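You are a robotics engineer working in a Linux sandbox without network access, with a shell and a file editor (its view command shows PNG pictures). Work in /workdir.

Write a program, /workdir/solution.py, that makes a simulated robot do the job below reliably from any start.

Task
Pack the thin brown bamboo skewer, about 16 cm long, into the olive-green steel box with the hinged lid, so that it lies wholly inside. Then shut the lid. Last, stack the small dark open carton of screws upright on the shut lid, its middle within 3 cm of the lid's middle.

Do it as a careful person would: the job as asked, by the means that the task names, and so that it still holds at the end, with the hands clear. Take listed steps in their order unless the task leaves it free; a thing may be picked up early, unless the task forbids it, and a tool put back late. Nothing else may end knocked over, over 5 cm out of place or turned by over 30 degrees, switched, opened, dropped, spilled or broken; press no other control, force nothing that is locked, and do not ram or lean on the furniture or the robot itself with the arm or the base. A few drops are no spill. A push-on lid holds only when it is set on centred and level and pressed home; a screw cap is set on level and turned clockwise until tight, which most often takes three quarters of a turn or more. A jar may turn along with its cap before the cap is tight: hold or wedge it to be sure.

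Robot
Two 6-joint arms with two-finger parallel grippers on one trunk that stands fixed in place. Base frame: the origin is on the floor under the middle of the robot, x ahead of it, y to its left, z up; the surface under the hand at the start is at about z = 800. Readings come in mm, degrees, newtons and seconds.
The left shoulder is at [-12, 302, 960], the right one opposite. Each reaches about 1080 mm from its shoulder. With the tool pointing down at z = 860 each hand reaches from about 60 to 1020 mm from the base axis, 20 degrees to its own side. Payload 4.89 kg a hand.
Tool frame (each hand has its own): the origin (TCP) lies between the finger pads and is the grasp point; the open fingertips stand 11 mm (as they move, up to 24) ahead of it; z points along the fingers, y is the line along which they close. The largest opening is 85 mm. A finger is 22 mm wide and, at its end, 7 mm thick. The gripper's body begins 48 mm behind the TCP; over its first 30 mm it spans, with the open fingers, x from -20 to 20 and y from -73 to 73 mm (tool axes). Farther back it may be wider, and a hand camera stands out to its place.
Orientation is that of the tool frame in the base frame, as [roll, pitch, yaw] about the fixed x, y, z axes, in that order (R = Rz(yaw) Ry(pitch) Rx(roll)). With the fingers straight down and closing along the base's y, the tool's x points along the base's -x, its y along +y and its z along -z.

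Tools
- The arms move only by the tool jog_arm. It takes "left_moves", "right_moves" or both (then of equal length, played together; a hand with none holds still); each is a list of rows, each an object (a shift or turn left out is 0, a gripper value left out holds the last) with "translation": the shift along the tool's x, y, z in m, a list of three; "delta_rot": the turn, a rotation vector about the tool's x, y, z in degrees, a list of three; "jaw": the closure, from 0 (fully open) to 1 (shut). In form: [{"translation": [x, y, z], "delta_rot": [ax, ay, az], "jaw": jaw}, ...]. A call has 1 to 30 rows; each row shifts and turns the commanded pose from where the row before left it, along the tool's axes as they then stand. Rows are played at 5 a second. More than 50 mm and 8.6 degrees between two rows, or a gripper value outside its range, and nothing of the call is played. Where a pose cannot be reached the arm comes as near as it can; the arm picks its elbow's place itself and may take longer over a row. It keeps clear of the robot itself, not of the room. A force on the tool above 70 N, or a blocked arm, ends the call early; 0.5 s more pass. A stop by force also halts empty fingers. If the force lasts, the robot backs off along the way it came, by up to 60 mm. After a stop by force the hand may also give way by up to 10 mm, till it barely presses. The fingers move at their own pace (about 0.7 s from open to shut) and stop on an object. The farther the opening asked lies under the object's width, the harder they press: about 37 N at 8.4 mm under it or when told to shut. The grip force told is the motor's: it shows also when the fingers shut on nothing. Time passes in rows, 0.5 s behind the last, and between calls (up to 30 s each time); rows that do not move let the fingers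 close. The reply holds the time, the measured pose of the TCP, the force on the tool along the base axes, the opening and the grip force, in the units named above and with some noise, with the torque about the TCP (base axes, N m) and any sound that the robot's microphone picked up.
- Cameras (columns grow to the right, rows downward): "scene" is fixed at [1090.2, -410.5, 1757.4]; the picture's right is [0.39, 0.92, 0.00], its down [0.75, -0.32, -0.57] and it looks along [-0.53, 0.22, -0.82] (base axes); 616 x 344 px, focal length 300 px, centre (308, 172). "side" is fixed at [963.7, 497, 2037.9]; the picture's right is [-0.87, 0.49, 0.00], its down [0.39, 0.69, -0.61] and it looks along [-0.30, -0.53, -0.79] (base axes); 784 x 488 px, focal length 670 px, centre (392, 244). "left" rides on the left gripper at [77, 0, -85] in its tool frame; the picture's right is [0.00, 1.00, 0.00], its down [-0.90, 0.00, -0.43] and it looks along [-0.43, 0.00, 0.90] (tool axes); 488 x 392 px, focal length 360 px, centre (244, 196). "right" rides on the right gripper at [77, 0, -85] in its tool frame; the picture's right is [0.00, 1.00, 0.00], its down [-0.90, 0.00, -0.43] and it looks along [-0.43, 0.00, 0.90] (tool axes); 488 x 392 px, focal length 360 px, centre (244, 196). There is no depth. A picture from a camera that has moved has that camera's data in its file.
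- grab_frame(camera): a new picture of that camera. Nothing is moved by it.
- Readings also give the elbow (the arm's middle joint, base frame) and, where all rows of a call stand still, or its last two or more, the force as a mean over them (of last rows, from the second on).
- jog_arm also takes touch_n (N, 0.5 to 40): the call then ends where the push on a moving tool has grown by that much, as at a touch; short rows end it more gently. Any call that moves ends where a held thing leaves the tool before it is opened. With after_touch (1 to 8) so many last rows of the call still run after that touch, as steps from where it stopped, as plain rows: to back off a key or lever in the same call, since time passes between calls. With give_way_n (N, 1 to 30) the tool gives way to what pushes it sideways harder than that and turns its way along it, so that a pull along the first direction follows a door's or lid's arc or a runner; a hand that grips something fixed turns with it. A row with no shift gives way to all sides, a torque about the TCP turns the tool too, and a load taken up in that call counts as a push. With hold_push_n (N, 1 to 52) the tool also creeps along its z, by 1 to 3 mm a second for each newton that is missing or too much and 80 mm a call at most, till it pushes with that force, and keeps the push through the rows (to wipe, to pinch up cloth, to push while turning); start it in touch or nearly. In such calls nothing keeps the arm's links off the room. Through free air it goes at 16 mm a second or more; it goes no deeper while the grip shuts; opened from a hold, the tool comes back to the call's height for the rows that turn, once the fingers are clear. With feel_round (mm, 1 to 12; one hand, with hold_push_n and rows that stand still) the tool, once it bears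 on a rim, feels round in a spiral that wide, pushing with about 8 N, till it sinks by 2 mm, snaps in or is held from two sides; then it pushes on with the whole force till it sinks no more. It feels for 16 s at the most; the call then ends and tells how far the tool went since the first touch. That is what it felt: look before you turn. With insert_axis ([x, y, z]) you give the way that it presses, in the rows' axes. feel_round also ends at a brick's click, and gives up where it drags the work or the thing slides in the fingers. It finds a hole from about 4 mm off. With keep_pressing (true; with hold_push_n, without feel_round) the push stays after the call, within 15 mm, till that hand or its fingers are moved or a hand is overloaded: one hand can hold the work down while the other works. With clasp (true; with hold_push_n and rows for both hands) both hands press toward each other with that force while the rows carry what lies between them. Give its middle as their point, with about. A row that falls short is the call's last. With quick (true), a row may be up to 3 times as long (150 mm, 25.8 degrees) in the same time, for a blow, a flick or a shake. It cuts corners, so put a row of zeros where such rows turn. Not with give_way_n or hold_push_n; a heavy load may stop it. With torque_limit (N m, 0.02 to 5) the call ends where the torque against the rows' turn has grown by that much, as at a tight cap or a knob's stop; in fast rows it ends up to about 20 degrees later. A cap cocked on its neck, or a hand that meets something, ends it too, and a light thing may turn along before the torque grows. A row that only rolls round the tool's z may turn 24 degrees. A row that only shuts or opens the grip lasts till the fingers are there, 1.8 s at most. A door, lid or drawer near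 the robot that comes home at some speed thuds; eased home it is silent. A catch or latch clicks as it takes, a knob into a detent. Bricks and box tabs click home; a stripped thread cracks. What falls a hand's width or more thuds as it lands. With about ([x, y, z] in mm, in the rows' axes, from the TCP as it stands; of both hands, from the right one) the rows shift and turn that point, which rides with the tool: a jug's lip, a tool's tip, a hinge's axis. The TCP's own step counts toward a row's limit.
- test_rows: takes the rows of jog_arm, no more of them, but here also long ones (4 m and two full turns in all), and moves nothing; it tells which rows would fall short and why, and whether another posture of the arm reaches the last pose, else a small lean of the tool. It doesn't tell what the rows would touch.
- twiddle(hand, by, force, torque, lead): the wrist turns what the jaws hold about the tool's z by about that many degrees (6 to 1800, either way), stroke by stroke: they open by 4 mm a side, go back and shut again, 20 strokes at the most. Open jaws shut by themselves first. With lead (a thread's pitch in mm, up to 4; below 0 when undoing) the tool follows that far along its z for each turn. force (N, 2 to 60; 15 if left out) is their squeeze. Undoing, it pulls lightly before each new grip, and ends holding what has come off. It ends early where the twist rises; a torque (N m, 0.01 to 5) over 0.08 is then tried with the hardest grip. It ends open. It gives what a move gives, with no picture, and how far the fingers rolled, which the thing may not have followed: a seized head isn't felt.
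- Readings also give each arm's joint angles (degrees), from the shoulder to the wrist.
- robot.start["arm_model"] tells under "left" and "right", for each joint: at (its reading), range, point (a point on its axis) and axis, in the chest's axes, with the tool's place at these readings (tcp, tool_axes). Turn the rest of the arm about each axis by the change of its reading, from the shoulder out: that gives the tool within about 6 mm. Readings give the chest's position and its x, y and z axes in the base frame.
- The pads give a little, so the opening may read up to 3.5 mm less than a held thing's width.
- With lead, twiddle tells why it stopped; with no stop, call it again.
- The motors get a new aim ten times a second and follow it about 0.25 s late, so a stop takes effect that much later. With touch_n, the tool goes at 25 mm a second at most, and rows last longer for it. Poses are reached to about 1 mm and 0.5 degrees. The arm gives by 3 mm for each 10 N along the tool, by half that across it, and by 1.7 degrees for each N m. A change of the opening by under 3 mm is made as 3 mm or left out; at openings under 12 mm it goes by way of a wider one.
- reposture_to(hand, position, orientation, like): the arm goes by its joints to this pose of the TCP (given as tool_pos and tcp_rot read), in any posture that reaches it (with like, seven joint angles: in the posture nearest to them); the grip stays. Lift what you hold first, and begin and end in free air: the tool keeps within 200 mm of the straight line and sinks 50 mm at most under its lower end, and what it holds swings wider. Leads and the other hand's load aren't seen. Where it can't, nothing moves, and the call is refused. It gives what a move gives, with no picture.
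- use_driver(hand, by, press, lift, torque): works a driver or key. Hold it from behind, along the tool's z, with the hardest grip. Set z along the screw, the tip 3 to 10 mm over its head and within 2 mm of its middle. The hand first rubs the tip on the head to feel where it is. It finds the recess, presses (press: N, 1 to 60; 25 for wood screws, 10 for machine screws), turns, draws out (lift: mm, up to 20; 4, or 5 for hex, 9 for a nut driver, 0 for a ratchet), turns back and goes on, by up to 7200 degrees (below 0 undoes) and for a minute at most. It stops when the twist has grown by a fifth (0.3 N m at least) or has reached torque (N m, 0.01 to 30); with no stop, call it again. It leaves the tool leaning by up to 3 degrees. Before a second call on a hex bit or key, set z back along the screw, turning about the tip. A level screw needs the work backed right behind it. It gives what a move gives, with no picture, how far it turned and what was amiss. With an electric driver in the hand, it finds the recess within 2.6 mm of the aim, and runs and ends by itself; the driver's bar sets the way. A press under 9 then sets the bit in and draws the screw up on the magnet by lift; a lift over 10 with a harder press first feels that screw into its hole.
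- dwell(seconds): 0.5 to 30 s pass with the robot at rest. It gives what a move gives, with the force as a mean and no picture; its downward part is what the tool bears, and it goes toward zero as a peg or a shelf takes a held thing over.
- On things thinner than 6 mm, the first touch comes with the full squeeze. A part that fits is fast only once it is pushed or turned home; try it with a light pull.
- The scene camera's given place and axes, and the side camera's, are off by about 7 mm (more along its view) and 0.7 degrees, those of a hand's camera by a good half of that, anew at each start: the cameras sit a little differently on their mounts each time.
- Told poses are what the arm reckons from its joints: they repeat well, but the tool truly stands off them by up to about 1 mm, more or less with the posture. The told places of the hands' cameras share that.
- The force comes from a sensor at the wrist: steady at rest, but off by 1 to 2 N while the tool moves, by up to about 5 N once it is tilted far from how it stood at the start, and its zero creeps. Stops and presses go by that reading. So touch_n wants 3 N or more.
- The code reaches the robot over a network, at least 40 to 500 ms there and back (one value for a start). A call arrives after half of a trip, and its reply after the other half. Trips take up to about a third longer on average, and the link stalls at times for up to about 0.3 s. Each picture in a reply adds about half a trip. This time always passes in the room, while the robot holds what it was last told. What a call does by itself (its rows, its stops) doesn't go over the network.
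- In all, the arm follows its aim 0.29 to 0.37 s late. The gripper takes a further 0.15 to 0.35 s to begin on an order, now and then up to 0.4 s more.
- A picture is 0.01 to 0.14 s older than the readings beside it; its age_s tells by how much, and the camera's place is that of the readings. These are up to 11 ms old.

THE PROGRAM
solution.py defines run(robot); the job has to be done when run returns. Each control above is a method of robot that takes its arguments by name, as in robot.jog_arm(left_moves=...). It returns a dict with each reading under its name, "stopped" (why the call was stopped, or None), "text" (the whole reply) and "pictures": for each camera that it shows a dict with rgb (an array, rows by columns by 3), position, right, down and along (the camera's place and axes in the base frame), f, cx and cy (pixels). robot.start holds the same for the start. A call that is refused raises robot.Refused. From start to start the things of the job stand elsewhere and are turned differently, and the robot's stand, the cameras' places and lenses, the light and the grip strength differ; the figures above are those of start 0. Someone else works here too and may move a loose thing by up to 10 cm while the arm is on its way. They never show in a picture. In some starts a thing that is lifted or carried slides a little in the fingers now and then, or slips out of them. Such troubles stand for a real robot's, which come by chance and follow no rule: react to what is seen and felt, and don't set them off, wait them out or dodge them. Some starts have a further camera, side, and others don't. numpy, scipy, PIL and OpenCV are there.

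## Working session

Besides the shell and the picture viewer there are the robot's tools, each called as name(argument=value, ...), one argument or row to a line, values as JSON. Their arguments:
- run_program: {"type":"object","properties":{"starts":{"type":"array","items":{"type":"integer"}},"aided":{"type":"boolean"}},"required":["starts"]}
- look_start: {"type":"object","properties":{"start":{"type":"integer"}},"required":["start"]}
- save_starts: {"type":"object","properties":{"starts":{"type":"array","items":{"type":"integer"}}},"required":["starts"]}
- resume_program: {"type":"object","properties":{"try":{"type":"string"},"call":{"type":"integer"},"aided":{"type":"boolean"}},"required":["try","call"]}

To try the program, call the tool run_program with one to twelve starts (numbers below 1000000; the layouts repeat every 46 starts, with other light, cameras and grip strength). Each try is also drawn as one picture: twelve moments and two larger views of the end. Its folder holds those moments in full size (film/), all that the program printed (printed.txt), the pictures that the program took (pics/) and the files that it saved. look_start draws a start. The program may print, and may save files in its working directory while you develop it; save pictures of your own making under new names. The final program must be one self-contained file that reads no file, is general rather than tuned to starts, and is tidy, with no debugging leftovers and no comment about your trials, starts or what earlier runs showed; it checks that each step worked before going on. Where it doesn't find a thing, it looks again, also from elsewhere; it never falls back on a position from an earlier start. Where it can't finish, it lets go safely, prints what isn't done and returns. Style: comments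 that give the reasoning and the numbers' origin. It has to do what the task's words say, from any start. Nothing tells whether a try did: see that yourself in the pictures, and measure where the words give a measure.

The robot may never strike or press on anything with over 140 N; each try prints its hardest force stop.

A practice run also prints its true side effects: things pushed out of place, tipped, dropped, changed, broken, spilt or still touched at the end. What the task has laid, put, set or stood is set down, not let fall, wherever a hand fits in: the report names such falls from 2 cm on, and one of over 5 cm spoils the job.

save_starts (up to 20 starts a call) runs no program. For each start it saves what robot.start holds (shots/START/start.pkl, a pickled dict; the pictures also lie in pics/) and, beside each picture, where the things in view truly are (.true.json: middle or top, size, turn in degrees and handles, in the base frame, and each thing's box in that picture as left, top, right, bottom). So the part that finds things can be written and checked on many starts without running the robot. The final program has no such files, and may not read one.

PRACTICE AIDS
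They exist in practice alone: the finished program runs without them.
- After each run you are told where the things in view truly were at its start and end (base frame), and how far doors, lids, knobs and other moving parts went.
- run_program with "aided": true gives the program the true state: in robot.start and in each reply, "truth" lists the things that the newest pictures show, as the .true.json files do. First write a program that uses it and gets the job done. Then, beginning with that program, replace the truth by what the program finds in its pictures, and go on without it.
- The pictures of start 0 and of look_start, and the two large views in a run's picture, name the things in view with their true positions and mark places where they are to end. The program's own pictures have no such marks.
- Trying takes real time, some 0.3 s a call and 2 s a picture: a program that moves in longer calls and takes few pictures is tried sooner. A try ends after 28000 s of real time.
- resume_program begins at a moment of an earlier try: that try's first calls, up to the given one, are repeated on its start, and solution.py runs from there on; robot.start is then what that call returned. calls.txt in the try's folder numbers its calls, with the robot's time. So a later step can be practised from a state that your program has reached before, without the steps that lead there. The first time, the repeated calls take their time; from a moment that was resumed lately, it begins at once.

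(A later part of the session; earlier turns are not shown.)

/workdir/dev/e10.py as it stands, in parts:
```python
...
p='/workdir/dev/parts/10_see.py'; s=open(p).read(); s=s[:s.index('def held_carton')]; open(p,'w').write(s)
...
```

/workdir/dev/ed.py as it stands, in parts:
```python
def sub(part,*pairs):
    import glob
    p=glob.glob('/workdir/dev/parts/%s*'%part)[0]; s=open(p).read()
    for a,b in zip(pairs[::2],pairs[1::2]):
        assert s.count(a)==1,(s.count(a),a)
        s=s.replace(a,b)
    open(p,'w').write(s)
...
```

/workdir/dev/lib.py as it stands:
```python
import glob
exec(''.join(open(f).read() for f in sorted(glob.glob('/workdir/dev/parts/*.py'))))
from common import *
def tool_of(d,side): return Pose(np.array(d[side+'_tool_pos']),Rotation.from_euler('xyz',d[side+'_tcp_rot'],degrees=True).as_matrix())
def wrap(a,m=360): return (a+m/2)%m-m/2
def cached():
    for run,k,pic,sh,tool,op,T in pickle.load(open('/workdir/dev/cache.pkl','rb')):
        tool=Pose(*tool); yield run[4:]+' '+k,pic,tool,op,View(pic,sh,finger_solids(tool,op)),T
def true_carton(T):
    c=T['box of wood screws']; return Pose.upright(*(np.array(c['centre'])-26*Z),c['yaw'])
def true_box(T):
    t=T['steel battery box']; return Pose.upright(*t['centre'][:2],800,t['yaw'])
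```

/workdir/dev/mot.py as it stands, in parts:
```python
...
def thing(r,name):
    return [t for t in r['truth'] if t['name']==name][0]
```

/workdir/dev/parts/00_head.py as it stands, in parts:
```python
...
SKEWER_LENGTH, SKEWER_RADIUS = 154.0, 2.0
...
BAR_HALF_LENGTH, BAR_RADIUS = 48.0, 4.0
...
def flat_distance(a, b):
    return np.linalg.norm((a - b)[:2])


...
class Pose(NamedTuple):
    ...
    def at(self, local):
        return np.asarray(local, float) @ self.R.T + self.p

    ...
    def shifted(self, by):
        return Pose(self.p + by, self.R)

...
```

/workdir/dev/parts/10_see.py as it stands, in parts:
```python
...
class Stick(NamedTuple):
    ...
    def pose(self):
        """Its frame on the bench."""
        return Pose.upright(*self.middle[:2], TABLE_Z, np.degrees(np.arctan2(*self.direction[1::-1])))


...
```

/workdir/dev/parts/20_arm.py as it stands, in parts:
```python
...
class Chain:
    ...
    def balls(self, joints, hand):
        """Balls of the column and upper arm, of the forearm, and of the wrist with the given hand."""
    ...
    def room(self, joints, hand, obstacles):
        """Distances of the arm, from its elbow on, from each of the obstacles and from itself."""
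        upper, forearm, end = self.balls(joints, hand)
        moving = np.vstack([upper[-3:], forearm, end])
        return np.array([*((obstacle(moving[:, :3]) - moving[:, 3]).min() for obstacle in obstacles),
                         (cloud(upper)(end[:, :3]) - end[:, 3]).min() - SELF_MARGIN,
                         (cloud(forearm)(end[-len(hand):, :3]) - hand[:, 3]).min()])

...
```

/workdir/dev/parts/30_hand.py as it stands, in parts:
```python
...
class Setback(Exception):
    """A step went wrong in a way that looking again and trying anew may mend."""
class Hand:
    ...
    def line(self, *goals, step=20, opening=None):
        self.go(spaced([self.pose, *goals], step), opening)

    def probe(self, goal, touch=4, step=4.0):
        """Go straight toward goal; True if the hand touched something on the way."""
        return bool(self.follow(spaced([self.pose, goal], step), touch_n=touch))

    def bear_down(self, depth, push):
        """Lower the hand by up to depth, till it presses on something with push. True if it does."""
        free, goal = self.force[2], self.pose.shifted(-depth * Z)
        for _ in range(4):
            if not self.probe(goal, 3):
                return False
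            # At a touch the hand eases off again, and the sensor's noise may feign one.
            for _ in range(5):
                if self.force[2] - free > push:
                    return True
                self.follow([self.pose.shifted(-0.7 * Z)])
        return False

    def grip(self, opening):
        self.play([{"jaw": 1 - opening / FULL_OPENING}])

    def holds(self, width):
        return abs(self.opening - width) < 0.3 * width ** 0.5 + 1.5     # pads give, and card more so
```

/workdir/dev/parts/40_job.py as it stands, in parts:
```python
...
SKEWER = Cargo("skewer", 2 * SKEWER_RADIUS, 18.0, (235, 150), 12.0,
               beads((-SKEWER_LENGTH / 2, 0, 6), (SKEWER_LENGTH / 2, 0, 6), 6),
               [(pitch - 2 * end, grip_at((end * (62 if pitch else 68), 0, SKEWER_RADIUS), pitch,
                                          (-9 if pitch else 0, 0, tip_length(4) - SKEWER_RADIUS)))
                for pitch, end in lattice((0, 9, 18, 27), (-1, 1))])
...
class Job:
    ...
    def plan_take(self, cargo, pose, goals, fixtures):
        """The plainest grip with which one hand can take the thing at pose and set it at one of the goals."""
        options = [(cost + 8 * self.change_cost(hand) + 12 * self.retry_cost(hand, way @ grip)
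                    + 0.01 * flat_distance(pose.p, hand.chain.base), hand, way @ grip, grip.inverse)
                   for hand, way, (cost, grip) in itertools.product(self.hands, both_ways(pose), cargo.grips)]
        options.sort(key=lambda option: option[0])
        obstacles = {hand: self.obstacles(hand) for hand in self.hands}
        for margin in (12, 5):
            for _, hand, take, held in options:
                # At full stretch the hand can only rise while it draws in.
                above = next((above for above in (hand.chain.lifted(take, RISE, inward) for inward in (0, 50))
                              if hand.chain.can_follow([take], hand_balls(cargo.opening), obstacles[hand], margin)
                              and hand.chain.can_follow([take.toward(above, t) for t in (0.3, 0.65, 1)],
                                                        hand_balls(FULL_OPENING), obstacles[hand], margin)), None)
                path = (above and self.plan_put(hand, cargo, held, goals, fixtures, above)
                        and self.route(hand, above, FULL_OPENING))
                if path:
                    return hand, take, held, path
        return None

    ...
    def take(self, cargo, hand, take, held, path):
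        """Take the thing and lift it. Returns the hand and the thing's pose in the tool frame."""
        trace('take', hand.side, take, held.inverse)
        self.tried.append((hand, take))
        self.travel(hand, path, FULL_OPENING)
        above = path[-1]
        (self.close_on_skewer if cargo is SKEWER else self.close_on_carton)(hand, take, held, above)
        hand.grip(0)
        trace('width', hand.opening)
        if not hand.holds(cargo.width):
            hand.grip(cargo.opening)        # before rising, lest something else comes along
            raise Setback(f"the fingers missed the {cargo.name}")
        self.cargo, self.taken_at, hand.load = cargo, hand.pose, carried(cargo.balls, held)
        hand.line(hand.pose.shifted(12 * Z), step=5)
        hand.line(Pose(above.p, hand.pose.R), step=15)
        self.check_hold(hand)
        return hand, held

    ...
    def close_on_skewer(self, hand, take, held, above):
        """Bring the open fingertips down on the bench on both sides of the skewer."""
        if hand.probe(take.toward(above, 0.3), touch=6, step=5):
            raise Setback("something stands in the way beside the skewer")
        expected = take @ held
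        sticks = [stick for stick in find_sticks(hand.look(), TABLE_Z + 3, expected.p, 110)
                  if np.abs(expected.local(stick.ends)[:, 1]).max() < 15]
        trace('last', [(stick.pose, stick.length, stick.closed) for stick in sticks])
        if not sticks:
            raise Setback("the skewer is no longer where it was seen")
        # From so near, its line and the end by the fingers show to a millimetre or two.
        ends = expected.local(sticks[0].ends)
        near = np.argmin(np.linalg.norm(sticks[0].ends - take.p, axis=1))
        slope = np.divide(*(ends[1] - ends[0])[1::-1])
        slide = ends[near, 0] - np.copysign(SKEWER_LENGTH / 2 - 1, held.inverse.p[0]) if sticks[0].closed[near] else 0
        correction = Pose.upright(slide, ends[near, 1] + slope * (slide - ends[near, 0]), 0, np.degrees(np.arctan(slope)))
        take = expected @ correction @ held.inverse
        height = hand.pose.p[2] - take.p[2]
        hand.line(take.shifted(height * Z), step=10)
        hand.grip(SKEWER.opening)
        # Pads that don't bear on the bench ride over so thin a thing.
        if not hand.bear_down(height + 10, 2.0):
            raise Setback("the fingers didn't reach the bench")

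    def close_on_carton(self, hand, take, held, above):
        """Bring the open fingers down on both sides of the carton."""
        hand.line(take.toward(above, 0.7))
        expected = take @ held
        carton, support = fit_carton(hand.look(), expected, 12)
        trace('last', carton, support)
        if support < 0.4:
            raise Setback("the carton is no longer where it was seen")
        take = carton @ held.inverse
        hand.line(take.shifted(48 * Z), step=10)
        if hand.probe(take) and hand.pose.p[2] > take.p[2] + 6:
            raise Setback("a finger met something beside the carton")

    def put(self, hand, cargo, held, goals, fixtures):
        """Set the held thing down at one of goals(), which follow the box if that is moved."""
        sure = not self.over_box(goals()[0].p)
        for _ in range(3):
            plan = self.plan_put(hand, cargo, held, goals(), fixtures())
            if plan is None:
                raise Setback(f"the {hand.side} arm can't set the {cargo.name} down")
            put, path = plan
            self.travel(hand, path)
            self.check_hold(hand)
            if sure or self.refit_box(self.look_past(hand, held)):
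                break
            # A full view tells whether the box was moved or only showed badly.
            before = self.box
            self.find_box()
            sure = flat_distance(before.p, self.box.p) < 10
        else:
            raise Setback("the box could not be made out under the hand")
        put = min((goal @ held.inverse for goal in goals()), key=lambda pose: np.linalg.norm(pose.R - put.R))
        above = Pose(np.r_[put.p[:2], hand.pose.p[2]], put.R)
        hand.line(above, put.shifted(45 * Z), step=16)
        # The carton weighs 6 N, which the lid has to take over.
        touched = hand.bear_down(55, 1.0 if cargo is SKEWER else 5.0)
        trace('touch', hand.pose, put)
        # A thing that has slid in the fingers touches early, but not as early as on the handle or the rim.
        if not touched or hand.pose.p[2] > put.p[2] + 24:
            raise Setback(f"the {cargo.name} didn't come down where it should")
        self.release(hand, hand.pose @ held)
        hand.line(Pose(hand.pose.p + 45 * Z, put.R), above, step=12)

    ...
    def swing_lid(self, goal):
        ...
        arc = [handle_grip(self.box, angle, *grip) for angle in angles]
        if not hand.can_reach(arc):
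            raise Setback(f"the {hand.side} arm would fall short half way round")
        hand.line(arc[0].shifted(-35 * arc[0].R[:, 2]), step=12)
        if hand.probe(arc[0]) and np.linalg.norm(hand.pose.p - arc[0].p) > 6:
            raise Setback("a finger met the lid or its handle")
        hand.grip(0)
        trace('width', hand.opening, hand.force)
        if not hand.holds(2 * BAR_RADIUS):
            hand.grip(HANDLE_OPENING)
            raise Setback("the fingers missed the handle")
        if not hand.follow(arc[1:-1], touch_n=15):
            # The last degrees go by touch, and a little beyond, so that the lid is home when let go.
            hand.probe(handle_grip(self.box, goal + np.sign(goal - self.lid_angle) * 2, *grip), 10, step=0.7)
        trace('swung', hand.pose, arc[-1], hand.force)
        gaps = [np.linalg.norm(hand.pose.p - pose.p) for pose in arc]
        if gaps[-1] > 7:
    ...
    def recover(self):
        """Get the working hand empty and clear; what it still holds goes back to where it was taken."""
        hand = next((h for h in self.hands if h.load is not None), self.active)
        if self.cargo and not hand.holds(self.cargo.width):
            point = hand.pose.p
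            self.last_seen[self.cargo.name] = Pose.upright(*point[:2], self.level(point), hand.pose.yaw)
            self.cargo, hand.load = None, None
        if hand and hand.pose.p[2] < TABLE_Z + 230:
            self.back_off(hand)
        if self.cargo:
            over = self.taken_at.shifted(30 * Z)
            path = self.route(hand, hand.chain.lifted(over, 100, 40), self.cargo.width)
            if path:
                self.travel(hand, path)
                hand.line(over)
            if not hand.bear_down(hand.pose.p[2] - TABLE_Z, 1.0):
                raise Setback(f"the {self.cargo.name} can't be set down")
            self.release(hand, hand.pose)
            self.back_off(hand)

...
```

```bash
cd /workdir/dev; cat parts/10_see.py
```

```text
# ----------------------------------------------------------------------------- seeing
def ramp(value, zero, one):
    return np.clip((value - zero) / (one - zero), 0, 1)


def bench_white(rgb):
    """Colour of the white bench in this picture: the brighter half of its nearly grey pixels."""
    px = rgb[::4, ::4].reshape(-1, 3) + 1.0
    grey = px[(px.max(1) < 1.45 * px.min(1)) & (px.mean(1) > 60)]
    if len(grey) < 100:
        return np.full(3, 190.0)
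    return np.median(grey[grey.mean(1) >= np.median(grey.mean(1))], axis=0)


class View:
    """One picture with its camera, and maps of the colours that matter."""

    def __init__(self, picture, shift=np.zeros(3), blockers=()):
        """shift corrects the camera's place; blockers are convex solids in front of the lens."""
        self.camera = Pose(np.asarray(picture["position"], float) + shift,
                           np.column_stack([picture[k] for k in ("right", "down", "along")]))
        self.f, self.centre = picture["f"], np.array([picture["cx"], picture["cy"]]) - 0.5
        rgb = cv2.GaussianBlur(np.asarray(picture["rgb"], np.float32), (0, 0), 0.7)
        # Dividing by the bench's white takes out exposure and colour cast.
        rgb = ((rgb + 4) / (bench_white(rgb) + 4)).astype(np.float32)
        self.light = np.ascontiguousarray(rgb[..., 1])
        red, blue = np.log(rgb[..., 0] / self.light), np.log(rgb[..., 2] / self.light)
        # In log ratios to green, (red, blue) is about (-0.04, -0.25) for the olive paint,
        # (0.25, -0.4) for bamboo and the wooden floor, and (0, 0) for all grey things.
        self.olive = (ramp(blue, -0.04, -0.14) * ramp(red, 0.12, 0.05) * ramp(red, -0.22, -0.14)
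                      * ramp(self.light, 0.9, 0.75))
        # In deep shadow, as on the box's inner walls, the ratios are mere grain.
        self.brown = np.clip(np.minimum(red, -0.8 * blue), 0, 0.3) * ramp(self.light, 0.06, 0.16)
        self.dark = ramp(self.light, 0.8, 0.5)
        self.grey = ramp(np.hypot(red, blue), 0.2, 0.1)
        self.free = np.ones(self.light.shape, np.float32)
        for solid in blockers:
            self.mask(solid)

    def mask(self, solid):
        cv2.fillConvexPoly(self.free, cv2.convexHull(np.int32(self.project(solid))), 0)

    def project(self, points):
        c = self.camera.local(points)
        return self.centre + self.f * c[..., :2] / np.maximum(c[..., 2:], 1.0)

    def pixels(self, image, uv):
        """Bilinear values of image at the pixel places uv; 0 outside the picture."""
        flat = np.clip(uv, -10, 10000).reshape(-1, 2).astype(np.float32)
        rows = np.resize(flat, (len(flat) // 1000 + 1, 1000, 2))    # remap wants a 2-d block
        values = cv2.remap(np.float32(image), rows, None, cv2.INTER_LINEAR)
        return values.ravel()[:len(flat)].reshape(uv.shape[:-1])

    def sample(self, image, points):
        return self.pixels(image, self.project(points))

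    def sees(self, points):
        return self.sample(self.free, points) > 0.99

    def bare(self, points):
        """Whether all the points show as white bench, if need be in shadow."""
        return self.sample(self.free * self.grey * (self.light > 0.55), points).min() > 0.6


def outline(view, solids):
    """Points on the visible silhouette of the convex solids, and its outward picture normals."""
    flat = [view.project(s).astype(np.float32) for s in solids]
    hulls = [cv2.convexHull(uv, returnPoints=False).ravel() for uv in flat]
    points, normals = [np.zeros((0, 3))], [np.zeros((0, 2))]
    for k, (solid, uv, hull) in enumerate(zip(solids, flat, hulls)):
        others = [flat[m][hulls[m]] for m in range(len(solids)) if m != k]
        for i, j in zip(hull, np.roll(hull, -1)):
            count = min(int(np.linalg.norm(uv[j] - uv[i]) / 5), 60)      # a point in 5 pixels
            if count < 2:
                continue
            normal = unit([uv[j, 1] - uv[i, 1], uv[i, 0] - uv[j, 0]])
            normal *= np.sign(normal @ (uv[i] - uv.mean(0)))
            edge = np.linspace(solid[i], solid[j], count + 2)[1:-1]
            beyond = view.project(edge) + 3 * normal
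            keep = view.pixels(view.free, beyond) * view.pixels(view.free, beyond - 6 * normal) > 0.99
            for other in others:
                keep &= [cv2.pointPolygonTest(other, tuple(b), False) < 0 for b in beyond]
            points.append(edge[keep])
            normals.append(np.tile(normal, (keep.sum(), 1)))
    return np.vstack(points), np.vstack(normals)


def step_edge(view, image):
    """Edge measure: how much higher image is just inside the outline than just outside it."""
    return lambda uv, normals, gap: view.pixels(image, uv - gap * normals) - view.pixels(image, uv + gap * normals)


def rim_edge(view):
    """Edge measure: how much lighter it is on the outline, which may be a thin line, than inside it."""
    def measure(uv, normals, gap):
        line = np.max([view.pixels(view.light, uv + k * (gap - 1) * normals) for k in (-1, -0.5, 0, 0.5, 1)], axis=0)
        return line - view.pixels(view.light, uv - (1.3 * gap + 2) * normals)
    return measure


def contrast(view, edge, points, normals, gap):
    """The edge measure at each point of an outline, taken gap pixels wide; 0 where it is hidden."""
    uv = view.project(points)
    seen = view.pixels(view.free, uv + gap * normals) * view.pixels(view.free, uv - gap * normals)
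    return seen * edge(uv, normals, gap)


def fit_outline(view, edge, shape, pose, span, enough):
    """Slide and turn an upright thing by up to about span till its outline lies on edges.

    shape(pose) gives its convex solids; a contrast over enough counts no more. Returns the pose,
    and the contrast and place in the thing's frame of each point of the outline.
    """
    step = span / 4
    per_mm = view.f / max(view.camera.local(pose.p)[2], 50.0)
    for reach in (4, 2, 2, 2, 2, 2):
        points, normals = outline(view, shape(pose))
        if len(points) < 12:
            return pose, np.zeros(0), np.zeros((0, 3))
        gap = np.clip(0.8 * step * per_mm, 1.2, 8)       # wide enough to bridge a step of the search
        ticks = np.arange(-reach, reach + 1) * step
        yaws = np.degrees(ticks / np.linalg.norm((points - pose.p)[:, :2], axis=1).max())
        shifts = lattice(ticks, ticks, [0])
        moved = spun(points - pose.p, yaws)[:, None] + (pose.p + shifts)[None, :, None]
        score = np.clip(contrast(view, edge, moved, normals, gap), -0.1, enough).mean(-1)
        i, j = np.unravel_index(score.argmax(), score.shape)
        pose = Pose(pose.p + shifts[j], rot(Z, yaws[i]) @ pose.R)
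        step /= 2
    points, normals = outline(view, shape(pose))
    return pose, contrast(view, edge, points, normals, 1 + 1.6 * per_mm), pose.local(points)


def finger_solids(tool, opening):
    """All that the two fingers may hide from the hand's camera, with 4 mm to spare."""
    inner, tip = opening / 2 - 4, tip_length(opening) + 4
    pad = lattice((-PAD_HALF_WIDTH - 4, PAD_HALF_WIDTH + 4), (inner, inner + PAD_THICKNESS + 12), (tip - 25, tip))
    finger = np.vstack([pad, lattice((-20, 20), (inner - 12, 75), (-45,))])
    return [tool.at(finger * [1, sign, 1]) for sign in (-1, 1)]


def camera_shift(picture, tool, opening):
    """Error of the hand camera's told place, in tool axes, from where the open finger pads show.

    The mount is off by some 4 mm, as much as the play of the grasps. Returns the shift and the
    share of the pads' outline that was found.
    """
    view = View(picture)
    # Three edges of each pad stand out against the background: across the tip, along the tip and
    # down the far side. The tip is rounded, so it shows about 2 mm short.
    half, tip = opening / 2, tip_length(opening) - 2
    edges = [((9.5, half + 1.5, tip), (9.5, half + 5.5, tip), 10), ((7, half, tip), (-7, half, tip), 10),
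             ((-PAD_HALF_WIDTH, half, tip - 3), (-PAD_HALF_WIDTH, half, tip - 26), 14)]
    points, normals = [], []
    for (a, b, count), mirror in itertools.product(edges, ([1, -1, 1], [1, 1, 1])):
        points.append(tool.at(np.linspace(a, b, count) * mirror))
        (u0, v0), (u1, v1) = view.project(points[-1][[0, -1]])
        normals.append(np.tile(unit([v1 - v0, u0 - u1]) * np.sign(b[1] - a[1] or -1) * mirror[1], (count, 1)))
    points, normals = np.vstack(points), np.vstack(normals)
    edge, shift = step_edge(view, -view.light), np.zeros(3)
    # While the steps are coarse, any clear edge counts in full; the last ones climb to its steepest place.
    for step, reach, enough in ((1.5, 7, 0.25), (0.7, 2, 0.25), (0.35, 3, 1.0), (0.17, 3, 1.0)):
        ticks = np.arange(-reach, reach + 1) * step
        shifts = shift + lattice(ticks, ticks, ticks)
        found = contrast(view, edge, points - (shifts @ tool.R.T)[:, None], normals, 1 + 2 * step)
        best = np.clip(found, -0.1, enough).mean(1).argmax()
        shift = shifts[best]
    return shift, np.mean(found[best] > 0.1)


def agreed(views, image_of, points):
    """Mean of image_of(view) at the points over the views that show them; 0 where none does."""
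    seen = sum(v.sees(points).astype(float) for v in views)
    return sum(v.sample(image_of(v) * v.free, points) for v in views) / np.maximum(seen, 1)


def best_places(score_at, seeds, yaws, apart, least):
    """Up to four distinct poses that score_at(places, yaw) rates over least, best first."""
    score = np.array([score_at(seeds, yaw) for yaw in yaws]) if len(seeds) else np.zeros(0)
    found = []
    while len(found) < 4 and score.size and score.max() > least:
        i, j = np.unravel_index(score.argmax(), score.shape)
        found.append(Pose.upright(*seeds[j], yaws[i]))
        alike = np.cos(np.radians(yaws - yaws[i])) > np.cos(np.radians(apart[1]))
        score[np.outer(alike, np.linalg.norm(seeds - seeds[j], axis=1) < apart[0])] = 0
    return found


def bench_grid(step, z):
    return lattice(np.arange(*REACH[0], step), np.arange(*REACH[1], step), [z])


def box_solids(box, angle):
    return [box.at(corners(Z * BOX_HALF[2], BOX_HALF)),
            lid_frame(box, angle).at(corners(LID_MIDDLE, LID_HALF))]


def guess_box(views, angle):
    """Rough poses of the box, best first: where its body and lid would be olive in all views."""
    body = lattice((-92, -46, 0, 46, 92), (-52, 0, 52), (8, 45, 80))
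    plate = LID_MIDDLE + lattice((-92, -46, 0, 46, 92), (-52, -20, 20, 50), (0,))
    model = np.vstack([body, lid_frame(Pose(np.zeros(3), np.eye(3)), angle).at(plate)])
    grid = bench_grid(10, TABLE_Z)
    core = agreed(views, lambda v: v.olive, grid[:, None] + lattice((-25, 25), (-25, 25), (30, 60))).mean(1)
    seeds = grid[core > max(0.25, 0.6 * core.max())]

    def score_at(places, yaw):
        return agreed(views, lambda v: v.olive, places[:, None] + model @ rot(Z, yaw).T).mean(1)

    return best_places(score_at, seeds, np.arange(0, 360, 6), (150, 60), 0.3)


class BoxFit(NamedTuple):
    pose: Pose
    lid_angle: float
    support: float      # the share of the outline that shows as an edge, at the ends or the sides if less there


def fit_box(view, box, angle, span):
    """Fit the box, known to about span and with its lid at angle, to a near view."""
    # Olive parts it from the floor; darkness from the bench where glare washes the colour out.
    edge = step_edge(view, 0.6 * view.olive + 0.8 * np.clip(1 - view.light, 0, 0.7))
    box, found, local = fit_outline(view, edge, lambda pose: box_solids(pose, angle), box, span, 0.5)
    # Ends and sides count apart: the sides alone would fit a box that was slid lengthwise.
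    ends = np.abs(local[:, 0]) > BOX_HALF[0] - 0.1
    shares = [ramp(found[part], 0.06, 0.2).mean() for part, least in ((ends, 20), (~ends, 8)) if part.sum() >= least]
    return BoxFit(box, angle, min(shares) if len(found) >= 30 else 0.0)


def lid_stands(view, box):
    """Whether it is olive where an open lid would jut out past the shut box, on either long side."""
    shut = cv2.convexHull(np.float32(view.project(np.vstack(box_solids(box, 0)))))
    for way in both_ways(box):
        plate = lid_frame(way, LID_OPEN).at(LID_MIDDLE + lattice(np.arange(-95, 96, 10), np.arange(-55, 56, 10), [0]))
        beyond = view.sees(plate) & [cv2.pointPolygonTest(shut, tuple(uv), True) < -4 for uv in view.project(plate)]
        if beyond.any() and view.sample(view.olive, plate[beyond]).mean() > 0.3:
            return True
    return False


def fit_box_and_lid(view, box):
    """Fits for a box that is known only roughly, and whose lid may be open or shut."""
    wide, shut = (fit_box(view, box, angle, 24) for angle in (LID_OPEN, 0.0))
    # The body of the open box has nearly the outline of the shut one, so that alone proves nothing.
    fits = [wide] if lid_stands(view, shut.pose) else [wide, shut]
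    if 0.25 < wide.support < 0.85:
        # Near upright the hinge's friction holds the lid, so it needn't be at its stop.
        others = (fit_box(view, box, angle, 24) for angle in LID_OPEN - np.arange(4, 17, 4))
        fits += [fit for fit in others if fit.support > wide.support + 0.15]
    return fits


def guess_carton(views, z=TABLE_Z):
    """Rough poses of dark grey things of the carton's size with bare bench round them, best first."""
    inside = lattice((-42, -14, 14, 42), (-22, 0, 22), (10, 40))
    around = np.vstack([lattice((-45, -15, 15, 45), (-50, 50), (0,)), lattice((-70, 70), (-25, 0, 25), (0,))])
    grid = bench_grid(8, z)
    core = agreed(views, lambda v: v.dark * v.grey, grid[:, None] + lattice((-12, 12), (-12, 12), (10, 40)))
    seeds = grid[core.mean(1) > 0.55]

    def score_at(places, yaw):
        turned = rot(Z, yaw).T
        full = agreed(views, lambda v: v.dark * v.grey, places[:, None] + inside @ turned).mean(1)
        # The thing itself hides the bench behind it, so one view that shows it bare is enough.
        bare = np.max([v.sample(1 - v.dark * v.grey, places[:, None] + around @ turned) for v in views], axis=0)
        return full * bare.mean(1) ** 2

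    return best_places(score_at, seeds, np.arange(0, 180, 15), (70, 180), 0.3)


def fit_carton(view, carton, span):
    """The carton's pose from its pale rim round the dark inside, and the share found of the worst side."""
    carton, found, local = fit_outline(view, rim_edge(view), lambda pose: [pose.at(RIM)], carton, span, 0.35)
    # Just inside the rim it is dark all round, under half the bench's light. Ragged dark things have
    # edges everywhere too, but the bench shows through them.
    inside = lattice(np.arange(-44, 45, 2), np.arange(-25, 26, 2), [RIM[0, 2]])
    border = inside[np.any(np.abs(inside[:, :2]) > RIM_HALF - 5, axis=1)]
    if np.percentile(view.sample(view.light, carton.at(border)), 90) > 0.62:
        return carton, 0.0
    sides = [sign * local[:, k] > RIM_HALF[k] - 0.1 for k in (0, 1) for sign in (-1, 1)]
    return carton, min(np.mean(found[side] > 0.08) if side.sum() >= 4 else 0.0 for side in sides)


class Stick(NamedTuple):
    """A straight brown stretch: its two ends, and for each whether it was seen to end there."""
    ends: np.ndarray
    closed: tuple

    @property
    def length(self):
        return np.linalg.norm(self.ends[1] - self.ends[0])

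    def misfit(self):
        """How far it is from the skewer's length. The point tapers out of sight, by 8 mm as a rule."""
        return abs(self.length - (SKEWER_LENGTH - 8))

    @property
    def middle(self):
        return self.ends.mean(0)

    @property
    def direction(self):
        return unit(self.ends[1] - self.ends[0])

    @property
    def pose(self):
        """Its frame on the bench."""
        return Pose.upright(*self.middle[:2], TABLE_Z, np.degrees(np.arctan2(*self.direction[1::-1])))


def trace_stick(view, start, direction):
    """Follow a thin, level brown line that passes near start."""
    along, across = np.arange(-200.0, 201.0), np.arange(-6, 6.1, 0.5)
    for _ in range(3):
        sideways = np.cross(Z, direction)
        strip = start + along[:, None, None] * direction + across[:, None] * sideways
        brown = view.sample(view.brown, strip)
        flank = np.maximum(brown[:, :3].mean(1), brown[:, -3:].mean(1))
        ridge = np.maximum(brown - flank[:, None], 0)
        seen = view.sees(strip[:, 8:17]).all(1)
        height = ridge[:, 6:19].max(1) * seen
        level = np.percentile(height[np.abs(along) < 25], 75)
        if level < 0.04:
            return None
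        # Glare may break the line for a few mm; longer gaps end it.
        on = cv2.morphologyEx(np.uint8(height > 0.35 * level)[:, None], cv2.MORPH_CLOSE, np.ones((9, 1))).ravel()
        runs = np.split(np.flatnonzero(on), np.flatnonzero(np.diff(np.flatnonzero(on)) > 1) + 1)
        run = max(runs, key=lambda r: np.sum(np.abs(along[r]) < 40))
        if len(run) < 25:
            return None
        weight = ridge[run] ** 2
        offset = weight @ across / (weight.sum(1) + 1e-9)
        slope, intercept = np.polyfit(along[run], offset, 1, w=height[run] + 1e-6)
        ends = np.array([start + s * direction + (intercept + slope * s) * sideways for s in along[run[[0, -1]]]])
        start, direction = ends.mean(0), unit(ends[1] - ends[0])
    if np.percentile(np.abs(offset - intercept - slope * along[run]), 85) > 1.2:
        return None                                        # bent like a wire
    if np.median(flank[run]) > 0.1:
        return None                                        # a joint or grain of the wooden floor
    closed = (bool(seen[max(run[0] - 6, 0)]), bool(seen[min(run[-1] + 6, len(along) - 1)]))
    return Stick(ends, closed)


def find_sticks(view, z, centre, radius):
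    """Thin straight brown lines at height z within radius of centre, the skewer's length first."""
    ticks = np.arange(-radius, radius, 1.5)
    plane = np.stack(np.broadcast_arrays(centre[0] + ticks[:, None], centre[1] + ticks, z), -1)
    brown = view.sample(view.brown * view.free, plane)
    # A top-hat 13 mm wide keeps thin lines and drops wide brown things such as the floor.
    thin = cv2.morphologyEx(brown, cv2.MORPH_TOPHAT, cv2.getStructuringElement(cv2.MORPH_ELLIPSE, (9, 9)))
    count, labels, stats, _ = cv2.connectedComponentsWithStats(np.uint8(thin > 0.05))
    sticks = []
    for k in range(1, count):
        if np.hypot(*stats[k, 2:4]) * 1.5 < 30:
            continue
        points = plane[labels == k]
        direction = np.linalg.svd(points - points.mean(0), full_matrices=False)[2][0]
        stick = trace_stick(view, points.mean(0), direction)
        if stick and 50 < stick.length < SKEWER_LENGTH + 20:
            sticks.append(stick)
    return sorted(sticks, key=Stick.misfit)
```

```bash
cd /workdir/dev; cat build.py ed.py sm.py lg.py; cat devtail.py 2>/dev/null || ls; cat feas2.py; cat exp6.py
```

```text
import glob,sys,re
src=''.join(open(f).read() for f in sorted(glob.glob('/workdir/dev/parts/*.py')))
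if len(sys.argv)>1 and sys.argv[1]=='final':
    src=''.join(l for l in src.splitlines(True) if not re.match(r'\s*trace\(',l))
else:
    src+=open('/workdir/dev/devtail.py').read()
open('/workdir/solution.py','w').write(src)
def sub(part,*pairs):
    import glob
    p=glob.glob('/workdir/dev/parts/%s*'%part)[0]; s=open(p).read()
    for a,b in zip(pairs[::2],pairs[1::2]):
        assert s.count(a)==1,(s.count(a),a)
        s=s.replace(a,b)
    open(p,'w').write(s)
def between(part,a,b,new):
    import glob
    p=glob.glob('/workdir/dev/parts/%s*'%part)[0]; s=open(p).read()
    assert s.count(a)==1,(s.count(a),a)
    i=s.index(a); j=s.index(b,i+1)
    open(p,'w').write(s[:i]+new+s[j:])
# one line a run: true end state from the last pictures, and notable log lines
import sys,glob,re,os
from common import *
for d in sorted(sum((glob.glob('/workdir/runs/%s*'%a) for a in sys.argv[1:]),[])):
    run=os.path.basename(d); L=open(d+'/log.txt').read().split('\n')
    T={}
    for k,g in grabs(run).items():
        for x in g.get('truth',[]): T[x['name']]=x
    out=''
    if 'box of wood screws' in T:
        b=T['steel battery box']; c=T['box of wood screws']; l=T['battery box lid']; s=T['long bamboo skewer']
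        a=np.radians(b['yaw']); R=np.array([[np.cos(a),np.sin(a)],[-np.sin(a),np.cos(a)]])
        out='sk %s ct %s d=%.0f z=%.0f'%((R@(np.array(s['centre'])-b['centre'])[:2]).round(),(R@(np.array(c['centre'])-b['centre'])[:2]).round(),np.linalg.norm((np.array(c['centre'])-l['centre'])[:2]),c['centre'][2])
    sup=lambda key:min([float(re.search(r'\) ([\d.]+)',l).group(1)) for l in L if re.match(r'\S+ %s \('%key,l)]+[9])
    print(run,out,'pics',sum(' pic ' in l for l in L),'relay'*any('relay' in l for l in L),'nudge'*any('nudge' in l for l in L),'box',sup('box'),'last',sup('last'),L[-2])
    for l in L:
        if '!!' in l or ' q ' in l or 'short' in l: print('     ',l[:230])
import sys,re
prev={}
for l in open('/workdir/runs/%s/log.txt'%sys.argv[1]).read().split('\n')[int(sys.argv[2]):int(sys.argv[3])]:
    if ' pic ' in l:
        head=re.match(r'.*pic \d+ \w+',l).group(0); out=''
        for n,v in re.findall(r'(sk|box|lid|ct) (\[.*?\] \S+)',l):
            if prev.get(n)!=v: out+=' %s %s'%(n,v.replace('.0','').replace(',','')); prev[n]=v
        l=head+out
    print(l.replace('800.0|0 0','|').replace('True','T').replace('False','F')[:170])


# ---- development only
import pickle, time
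LOG=[]; STATE={'n':0}
def fmt(a):
    if isinstance(a,Pose):
        e=Rotation.from_matrix(a.R).as_euler('xyz',degrees=True)
        return '(%.1f %.1f %.1f|%.0f %.0f %.1f)'%(*a.p,*e)
    if isinstance(a,(list,tuple)): return '['+' '.join(map(fmt,a))+']'
    if isinstance(a,(float,np.floating)): return '%.2f'%a
    return str(a)
def trace(*a): LOG.append('%s %s'%(STATE.get('clock'),' '.join(map(fmt,a))))
NAMES={'long bamboo skewer':'sk','steel battery box':'box','battery box lid':'lid','box of wood screws':'ct'}
class Spy:
    def __init__(s,robot): s.r=robot; s.start=robot.start; s.Refused=robot.Refused; s.last=dict(robot.start)
    def jog_arm(s,**k):
        r=s.r.jog_arm(**k); s.last.update(r); STATE['clock']=r['clock']
        h=[l for l in r['text'].split('\n') if l.startswith('heard') or 'out of reach' in l]
        if 'out of reach' in r['text']: trace('   q',r['left_joint angles'],r['right_joint angles'])
        if h or (r['stopped'] and 'as was asked' not in r['stopped']): trace('   !!',h,r['stopped'])
        return r
    def test_rows(s,**k):
        r=s.r.test_rows(**k); trace('   test',r['text']); return r
    def grab_frame(s,camera):
        r=s.r.grab_frame(camera=camera); d=dict(s.last,**r); d.pop('arm_model',None)
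        pickle.dump(d,open('g%02d_%s.pkl'%(STATE['n'],camera),'wb'))
        trace('  pic %d %s'%(STATE['n'],camera),*['%s %s %s'%(NAMES[t['name']],t['centre'],t.get('yaw',t.get('now'))) for t in r.get('truth',[]) if t['name'] in NAMES])
        STATE['n']+=1
        return r
_run=run
def run(robot):
    t=time.process_time()
    try: _run(Spy(robot))
    finally:
        trace('cpu',time.process_time()-t)
        open('log.txt','w').write('\n'.join(LOG)+'\n')
_leave=Job.leave
def leave(s):
    h,p=s.tried[0]; s.look_at(np.r_[p.p[:2]+[20,-25],800],330); _leave(s)
Job.leave=leave
_run2=run
def run(robot):
    P=robot.start.setdefault('pictures',{})
    if len(P)<3:
        for side in ('left','right'):
            if robot.start[side+'_grip_width']<80: robot.start.update(robot.jog_arm(**{side+'_moves':[{'jaw':0}]}))
        P={}
        for c in ('left','right','scene'): P.update(robot.grab_frame(camera=c)['pictures'])
        robot.start['pictures']=P
    _run2(robot)
from lib import *
import time,sys
def trace(*a): pass
class R:
    def __init__(s,d): s.start=d
camera_shift=lambda *a:(np.zeros(3),0)
def mk(s):
    d=load(s);T=truth(s); J=Job(R(d))
    for h in J.hands:
        h.pose=J.rest_pose(h); h.joints=h.chain.solve(h.pose)
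    P=lambda n:Pose.upright(*T[n]['centre'][:2],800,T[n]['yaw'])
    J.box=P('steel battery box')
    return J,P('long bamboo skewer'),P('box of wood screws')
def desc(p):
    if not p: return 'NONE'
    h,take,held,path=p; g=held.inverse
    return '%s pitch %d along %d z %d'%(h.side[0],round(np.degrees(np.arcsin(g.R[0,2]))),g.p[0],g.p[2])
if __name__=='__main__':
  for s in (map(int,sys.argv[1:]) if sys.argv[1:] else range(46)):
    J,sk,ct=mk(s); t=time.time()
    ends=[block(J.box,[sg*98.5,0,42.5],[1.5,60,42.5]) for sg in(-1,1)]+lid_obstacles(J.box,105)
    a=desc(J.plan_take(SKEWER,sk,both_ways(J.box.shifted(4*Z)),ends))
    try: h,g,p=J.plan_swing(np.linspace(105,0,29)); b=h.side[0]+str(g)
    except Setback: b='NOSWING'
    J.lid_angle=0
    c=desc(J.plan_take(CARTON,ct,both_ways(J.box@Pose.upright(0,17,91,0)),[]))
    print(s,J.box.p[:2],round(J.box.yaw),sk.p[:2],ct.p[:2],'|',a,'|',b,'|',c,'| %.1f'%(time.time()-t),flush=True)

def trace(*a): pass
def run(robot):
    job=Job(robot)
    def tr(hand):
        return [t for t in robot.grab_frame(camera=hand.side).get('truth',[]) if t['name']=='long bamboo skewer'][0]
    job.find_box(); sk=job.find_skewer()
    goal=Pose.upright(*GOAL,800,90)
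    plan=job.plan_take(SKEWER,sk,both_ways(goal),job.box_obstacles())
    hand,held=job.take(SKEWER,*plan); job.put(hand,SKEWER,held,lambda:both_ways(goal),job.box_obstacles)
    R0=hand.pose.R
    for along in ALONGS:
        hand.line(Pose(np.r_[np.array(GOAL)+R0[:2,0]*30,1000],R0),opening=85)
        t=tr(hand); sk=Pose.upright(*t['centre'][:2],800,t['yaw'])      # +x is the blunt end
        ways=both_ways(Pose(sk.at([along,0,24.8]),pointing_down(sk.R[:,0])))
        take=min(ways,key=lambda p:np.linalg.norm(p.R-R0)); s=np.sign(take.R[:,0]@sk.R[:,0]*along)
        hand.line(take.shifted(15*Z),opening=18); hand.bear_down(25,2.0); hand.grip(0)
        out='along %d w%.1f F%.0f '%(along,hand.opening,robot.grab_frame(camera=hand.side).get(hand.side+'_grasp_force',0))
        try:
            hand.line(hand.pose.shifted(13*Z),step=5)
            A=hand.pose.at([9*s,0,22]); p0=hand.pose
            def lean(a):
                R=p0.R@rot(Y,s*a); return Pose(A-R@[9*s,0,22],R)
            for a in (9,18,27):
                hand.follow([lean(a-6),lean(a-3),lean(a)]); out+=' a%d w%.1f f%.1f'%(a,hand.opening,hand.force[2])
            hand.follow([lean(a) for a in (20,13,6,0)])
            t=tr(hand); out+=' %s %s'%(hand.pose.local(t['centre']).round(1),(np.array(t['foot_top_z'])-hand.pose.p[2]).round(1))
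            hand.line(hand.pose.shifted(-11*Z),step=4)
        except Setback as e: out+=' DROP'
        hand.grip(18); print(out)
```

```bash
cd /workdir/dev; grep -h " width" /workdir/runs/019_start*/log.txt | awk '{print $3}' | sort -n | awk '{a[NR]=$1} END{for(i=1;i<=NR;i++) printf "%s ", a[i]; print ""}'
python3 - <<'E'
from ed import *
sub('30','''    def holds(self, width):
        return abs(self.opening - width) < 0.3 * width ** 0.5 + 1.5     # pads give, and card more so
''','''    def closed_on(self, width):
        """Whether the fingers have just met a thing of that width."""
        return abs(self.opening - width) < 0.3 * width ** 0.5 + 1.5     # pads give, and card more so

    def holds(self, width):
        """Whether it is still there, if only by a narrower part after sliding."""
        return self.opening > 0.45 * width
''',
'''            if not self.probe(goal, 3):
''','''            if not self.probe(goal, 3, step=2.5):       # slowly: the stop comes late, and steel doesn't give
''')
sub('40','''        if not hand.holds(cargo.width):
            hand.grip(cargo.opening) ''','''        if not hand.closed_on(cargo.width):
            hand.grip(cargo.opening) ''',
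'''        if not hand.holds(2 * BAR_RADIUS):''','''        if not hand.closed_on(2 * BAR_RADIUS):''',
'''        if self.cargo and not hand.holds(self.cargo.width):
            point''','''        if self.cargo:
            hand.grip(0)        # after a slip the fingers need time to shut
        if self.cargo and not hand.holds(self.cargo.width):
            point''',
'''        take = expected @ correction @ held.inverse
        height = hand.pose.p[2] - take.p[2]
        hand.line(take.shifted(height * Z), step=10)
        hand.grip(SKEWER.opening)
        # Pads that don't bear on the bench ride over so thin a thing.
        if not hand.bear_down(height + 10, 2.0):
''','''        slant, take = 0.3 * (above.p - take.p), expected @ correction @ held.inverse
        hand.line(take.shifted(slant), step=10)
        hand.grip(SKEWER.opening)
        if hand.probe(take.shifted(12 * Z), touch=6):
            raise Setback("a finger met something beside the skewer")
        # Pads that don't bear on the bench ride over so thin a thing.
        if not hand.bear_down(22, 2.0):
''',
'''        take = carton @ held.inverse
        hand.line(take.shifted(48 * Z), step=10)
        if hand.probe(take) and''','''        slant, take = 0.35 * (above.p - take.p), carton @ held.inverse
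        hand.line(take.shifted(slant), step=10)
        if (hand.probe(take.shifted(35 * Z)) or hand.probe(take)) and''',
'''        # A thing that has slid in the fingers touches early, but not as early as on the handle or the rim.
        if not touched or hand.pose.p[2] > put.p[2] + 24:
''','''        # A thing that has slid in the fingers touches early, but not as early as on the handle or the rim.
        # The carton's taper tells of a long slide: 3 mm for each mm that the fingers have closed.
        if not touched or hand.pose.p[2] > put.p[2] + 24 + 3 * max(cargo.width - hand.opening, 0):
''',
'''                    + 0.01 * flat_distance(pose.p, hand.chain.base), hand, way @ grip, grip.inverse)''',
'''                    + 0.01 * flat_distance(pose.p, hand.chain.base) + 0.06 * way.at(grip.p)[0],
                    hand, way @ grip, grip.inverse)''',
'''(end * (62 if pitch else 68), 0, SKEWER_RADIUS)''','''(end * (62 if pitch else 66), 0, SKEWER_RADIUS)''')
sub('20','''        """Distances of the arm, from its elbow on, from each of the obstacles and from itself."""
        upper, forearm, end = self.balls(joints, hand)
        moving = np.vstack([upper[-3:], forearm, end])
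''','''        """Distances of the arm, but for its shoulder, from each of the obstacles and from itself."""
        upper, forearm, end = self.balls(joints, hand)
        links = np.vstack([upper[np.linalg.norm(upper[:, :3] - self.base, axis=1) > 250], forearm])
        # The straighter the arm, the farther its elbow sinks if the model errs by 4 mm in reach.
        nearness = np.clip(1 - np.linalg.norm(links[:, :3] - forearm[0, :3], axis=1) / 450, 0, 1)
        links[:, 3] += nearness * 4 / np.tan(np.radians(max(joints[2], 10) / 2))
        moving = np.vstack([links, end])
''')
E
python3 build.py; time python3 feas2.py
```

```text
0.00 4.00 4.00 4.00 4.00 4.00 4.00 4.10 4.10 4.10 4.10 4.10 4.10 7.90 8.00 8.00 8.00 8.10 8.10 8.10 71.90 71.90 72.00 72.00 72.00 72.00 72.00 72.10 72.20 
0 [526. -63.] 159 [ 946. -134.] [ 487. -240.] | r pitch 0 along 66 z 24 | r[1, 30, 0, 0] | r pitch 0 along 0 z 30 | 0.2
1 [466. 106.] 122 [ 896. -134.] [ 508. -159.] | r pitch 0 along 66 z 24 | r[1, 30, 0, 0] | r pitch 0 along 0 z 30 | 0.3
2 [445.  48.] 103 [ 896. -134.] [ 434. -147.] | r pitch 0 along 66 z 24 | r[1, 30, 0, 0] | r pitch 0 along 0 z 30 | 0.3
3 [550. 212.] 6 [946. -34.] [494. -94.] | NONE | l[-1, 30, 0, 0] | r pitch 0 along 0 z 30 | 0.9
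4 [527. 446.] 93 [896. -34.] [ 530. -146.] | l pitch 0 along 66 z 24 | l[1, 30, 0, 30] | l pitch 0 along 0 z 30 | 0.7
5 [472. 473.] -88 [846. -34.] [ 415. -244.] | l pitch 0 along 66 z 24 | l[1, 30, 0, 0] | l pitch 0 along 0 z 30 | 0.4
6 [561. 180.] -100 [946. -84.] [ 584. -231.] | NONE | l[1, 30, 0, 15] | r pitch 0 along 0 z 30 | 1.0
7 [601.  36.] 64 [946. -84.] [ 618. -205.] | NONE | r[1, 30, 0, 0] | r pitch 0 along 0 z 30 | 0.9
8 [489. -66.] 163 [ 846. -134.] [ 560. -280.] | r pitch 0 along 66 z 24 | r[1, 30, 0, 0] | r pitch 0 along 0 z 30 | 0.2
9 [548. -85.] 31 [ 896. -134.] [ 435. -291.] | r pitch 0 along 66 z 24 | r[-1, 30, 0, 0] | r pitch 0 along 0 z 30 | 0.4
10 [630. 281.] -83 [946. -84.] [589.  -5.] | NONE | l[1, 22, 0, 0] | l pitch 0 along 0 z 30 | 1.1
11 [517. -33.] 30 [896. -34.] [ 421. -277.] | r pitch 0 along 66 z 24 | r[-1, 30, 0, 0] | r pitch 0 along 0 z 30 | 0.4
12 [491.  32.] -179 [ 846. -134.] [ 446. -270.] | r pitch 0 along 66 z 24 | r[1, 30, 0, 0] | r pitch 0 along 0 z 30 | 0.2
13 [507. 412.] -90 [896. -84.] [ 596. -146.] | r pitch 9 along -56 z 25 | l[1, 30, 0, 0] | l pitch 0 along 0 z 30 | 0.5
14 [499. 196.] 121 [846. -84.] [ 441. -302.] | r pitch 0 along 66 z 24 | r[1, 30, 0, 0] | r pitch 0 along 0 z 30 | 0.2
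15 [509.   4.] -11 [946. -34.] [ 670. -139.] | l pitch 9 along -56 z 25 | l[-1, 30, 0, 0] | r pitch 0 along 0 z 30 | 0.9
16 [471.  19.] 93 [846. -34.] [ 435. -193.] | r pitch 0 along 66 z 24 | r[1, 30, 0, 0] | r pitch 0 along 0 z 30 | 0.4
17 [437.  85.] -85 [896. -84.] [ 464. -100.] | r pitch 0 along 66 z 24 | l[1, 30, 0, 0] | r pitch 0 along 0 z 30 | 0.3
18 [423. 328.] -134 [846. -84.] [ 503. -346.] | r pitch 0 along 66 z 24 | l[1, 30, 0, 0] | r pitch 0 along 0 z 30 | 0.3
19 [533. 334.] 66 [ 946. -134.] [628.  42.] | r pitch 0 along 66 z 24 | l[-1, 30, 0, 15] | l pitch 0 along 0 z 30 | 0.4
20 [635. -91.] -118 [946. -84.] [ 631. -304.] | NONE | r[1, 30, 0, -15] | r pitch 0 along 0 z 30 | 1.0
21 [569. 176.] 88 [946. -34.] [ 515. -263.] | NONE | r[1, 30, 0, 0] | r pitch 0 along 0 z 30 | 0.9
22 [491. 230.] -74 [896. -34.] [ 491. -143.] | r pitch 0 along 66 z 24 | l[1, 30, 0, 0] | r pitch 0 along 0 z 30 | 0.3
23 [486. 340.] 14 [ 896. -134.] [ 451. -102.] | r pitch 0 along 66 z 24 | l[-1, 30, 0, 0] | l pitch 0 along 0 z 30 | 0.5
24 [560.  40.] 13 [896. -34.] [ 414. -209.] | r pitch 0 along 66 z 24 | l[-1, 30, 0, 0] | r pitch 0 along 0 z 30 | 0.6
25 [508.  37.] 87 [ 896. -134.] [ 501. -289.] | r pitch 0 along 66 z 24 | r[1, 30, 0, 0] | r pitch 0 along 0 z 30 | 0.3
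26 [460. 185.] 122 [846. -34.] [ 441. -219.] | r pitch 0 along 66 z 24 | r[1, 30, 0, 0] | r pitch 0 along 0 z 30 | 0.3
27 [531. 433.] 128 [ 946. -134.] [ 661. -182.] | NONE | l[1, 30, 0, 0] | l pitch 0 along 0 z 30 | 1.1
28 [570. 123.] -81 [896. -34.] [446.  81.] | r pitch 0 along 66 z 24 | l[1, 30, 0, 15] | NONE | 0.9
29 [514. 222.] 57 [896. -84.] [ 439. -316.] | r pitch 0 along 66 z 24 | l[-1, 30, 0, 15] | r pitch 0 along 0 z 30 | 0.6
30 [527. 434.] -10 [896. -34.] [495. -47.] | l pitch 0 along 66 z 24 | l[1, 30, 0, 0] | l pitch 0 along 0 z 30 | 0.5
31 [460.  68.] -103 [846. -84.] [ 404. -175.] | r pitch 0 along 66 z 24 | r[1, 30, 0, 0] | r pitch 0 along 0 z 30 | 0.3
32 [438. 441.] -51 [846. -34.] [ 426. -155.] | l pitch 0 along 66 z 24 | l[1, 30, 0, 0] | l pitch 0 along 0 z 30 | 0.4
33 [580. 169.] -68 [ 946. -134.] [ 616. -258.] | r pitch 0 along 66 z 24 | l[1, 30, 0, 0] | r pitch 0 along 0 z 30 | 0.3
34 [492.  63.] 90 [846. -84.] [ 459. -241.] | r pitch 0 along 66 z 24 | r[1, 30, 0, 0] | r pitch 0 along 0 z 30 | 0.3
35 [550.  49.] -177 [896. -84.] [ 579. -213.] | r pitch 0 along 66 z 24 | r[1, 30, 0, 0] | r pitch 0 along 0 z 30 | 0.3
36 [505.  56.] 161 [896. -84.] [ 475. -207.] | r pitch 0 along 66 z 24 | r[1, 30, 0, 0] | r pitch 0 along 0 z 30 | 0.3
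37 [464. 172.] -151 [ 846. -134.] [375.   1.] | r pitch 0 along 66 z 24 | r[1, 30, 0, 0] | l pitch 0 along 0 z 30 | 0.2
38 [544.  97.] 49 [896. -84.] [ 607. -363.] | r pitch 0 along 66 z 24 | r[-1, 30, 0, 0] | r pitch 0 along 0 z 30 | 0.3
39 [485. 169.] -93 [846. -34.] [412. -43.] | r pitch 0 along 66 z 24 | l[1, 30, 0, 0] | r pitch 0 along 0 z 30 | 0.3
40 [507. 491.] 88 [846. -84.] [535.  83.] | l pitch 0 along 66 z 24 | l[-1, 30, 0, 30] | l pitch 0 along 0 z 30 | 0.6
41 [400.  48.] -84 [846. -84.] [ 460. -357.] | r pitch 0 along 66 z 24 | r[1, 30, 0, 0] | r pitch 0 along 0 z 30 | 0.3
42 [610. 320.] -79 [946. -84.] [ 514. -113.] | NONE | l[1, 30, 0, 15] | l pitch 0 along 0 z 30 | 1.0
43 [441. 111.] 91 [ 896. -134.] [561.  73.] | r pitch 0 along 66 z 24 | l[1, 30, 0, 0] | NONE | 0.7
44 [ 611. -122.] -103 [946. -84.] [ 506. -361.] | NONE | r[1, 30, 0, -15] | r pitch 0 along 0 z 30 | 0.9
45 [476. 387.] -87 [846. -84.] [ 363. -209.] | r pitch 0 along 66 z 24 | l[1, 30, 0, 0] | l pitch 0 along 0 z 30 | 0.4
real	0m27.851s
user	0m27.945s
sys	0m0.256s
```

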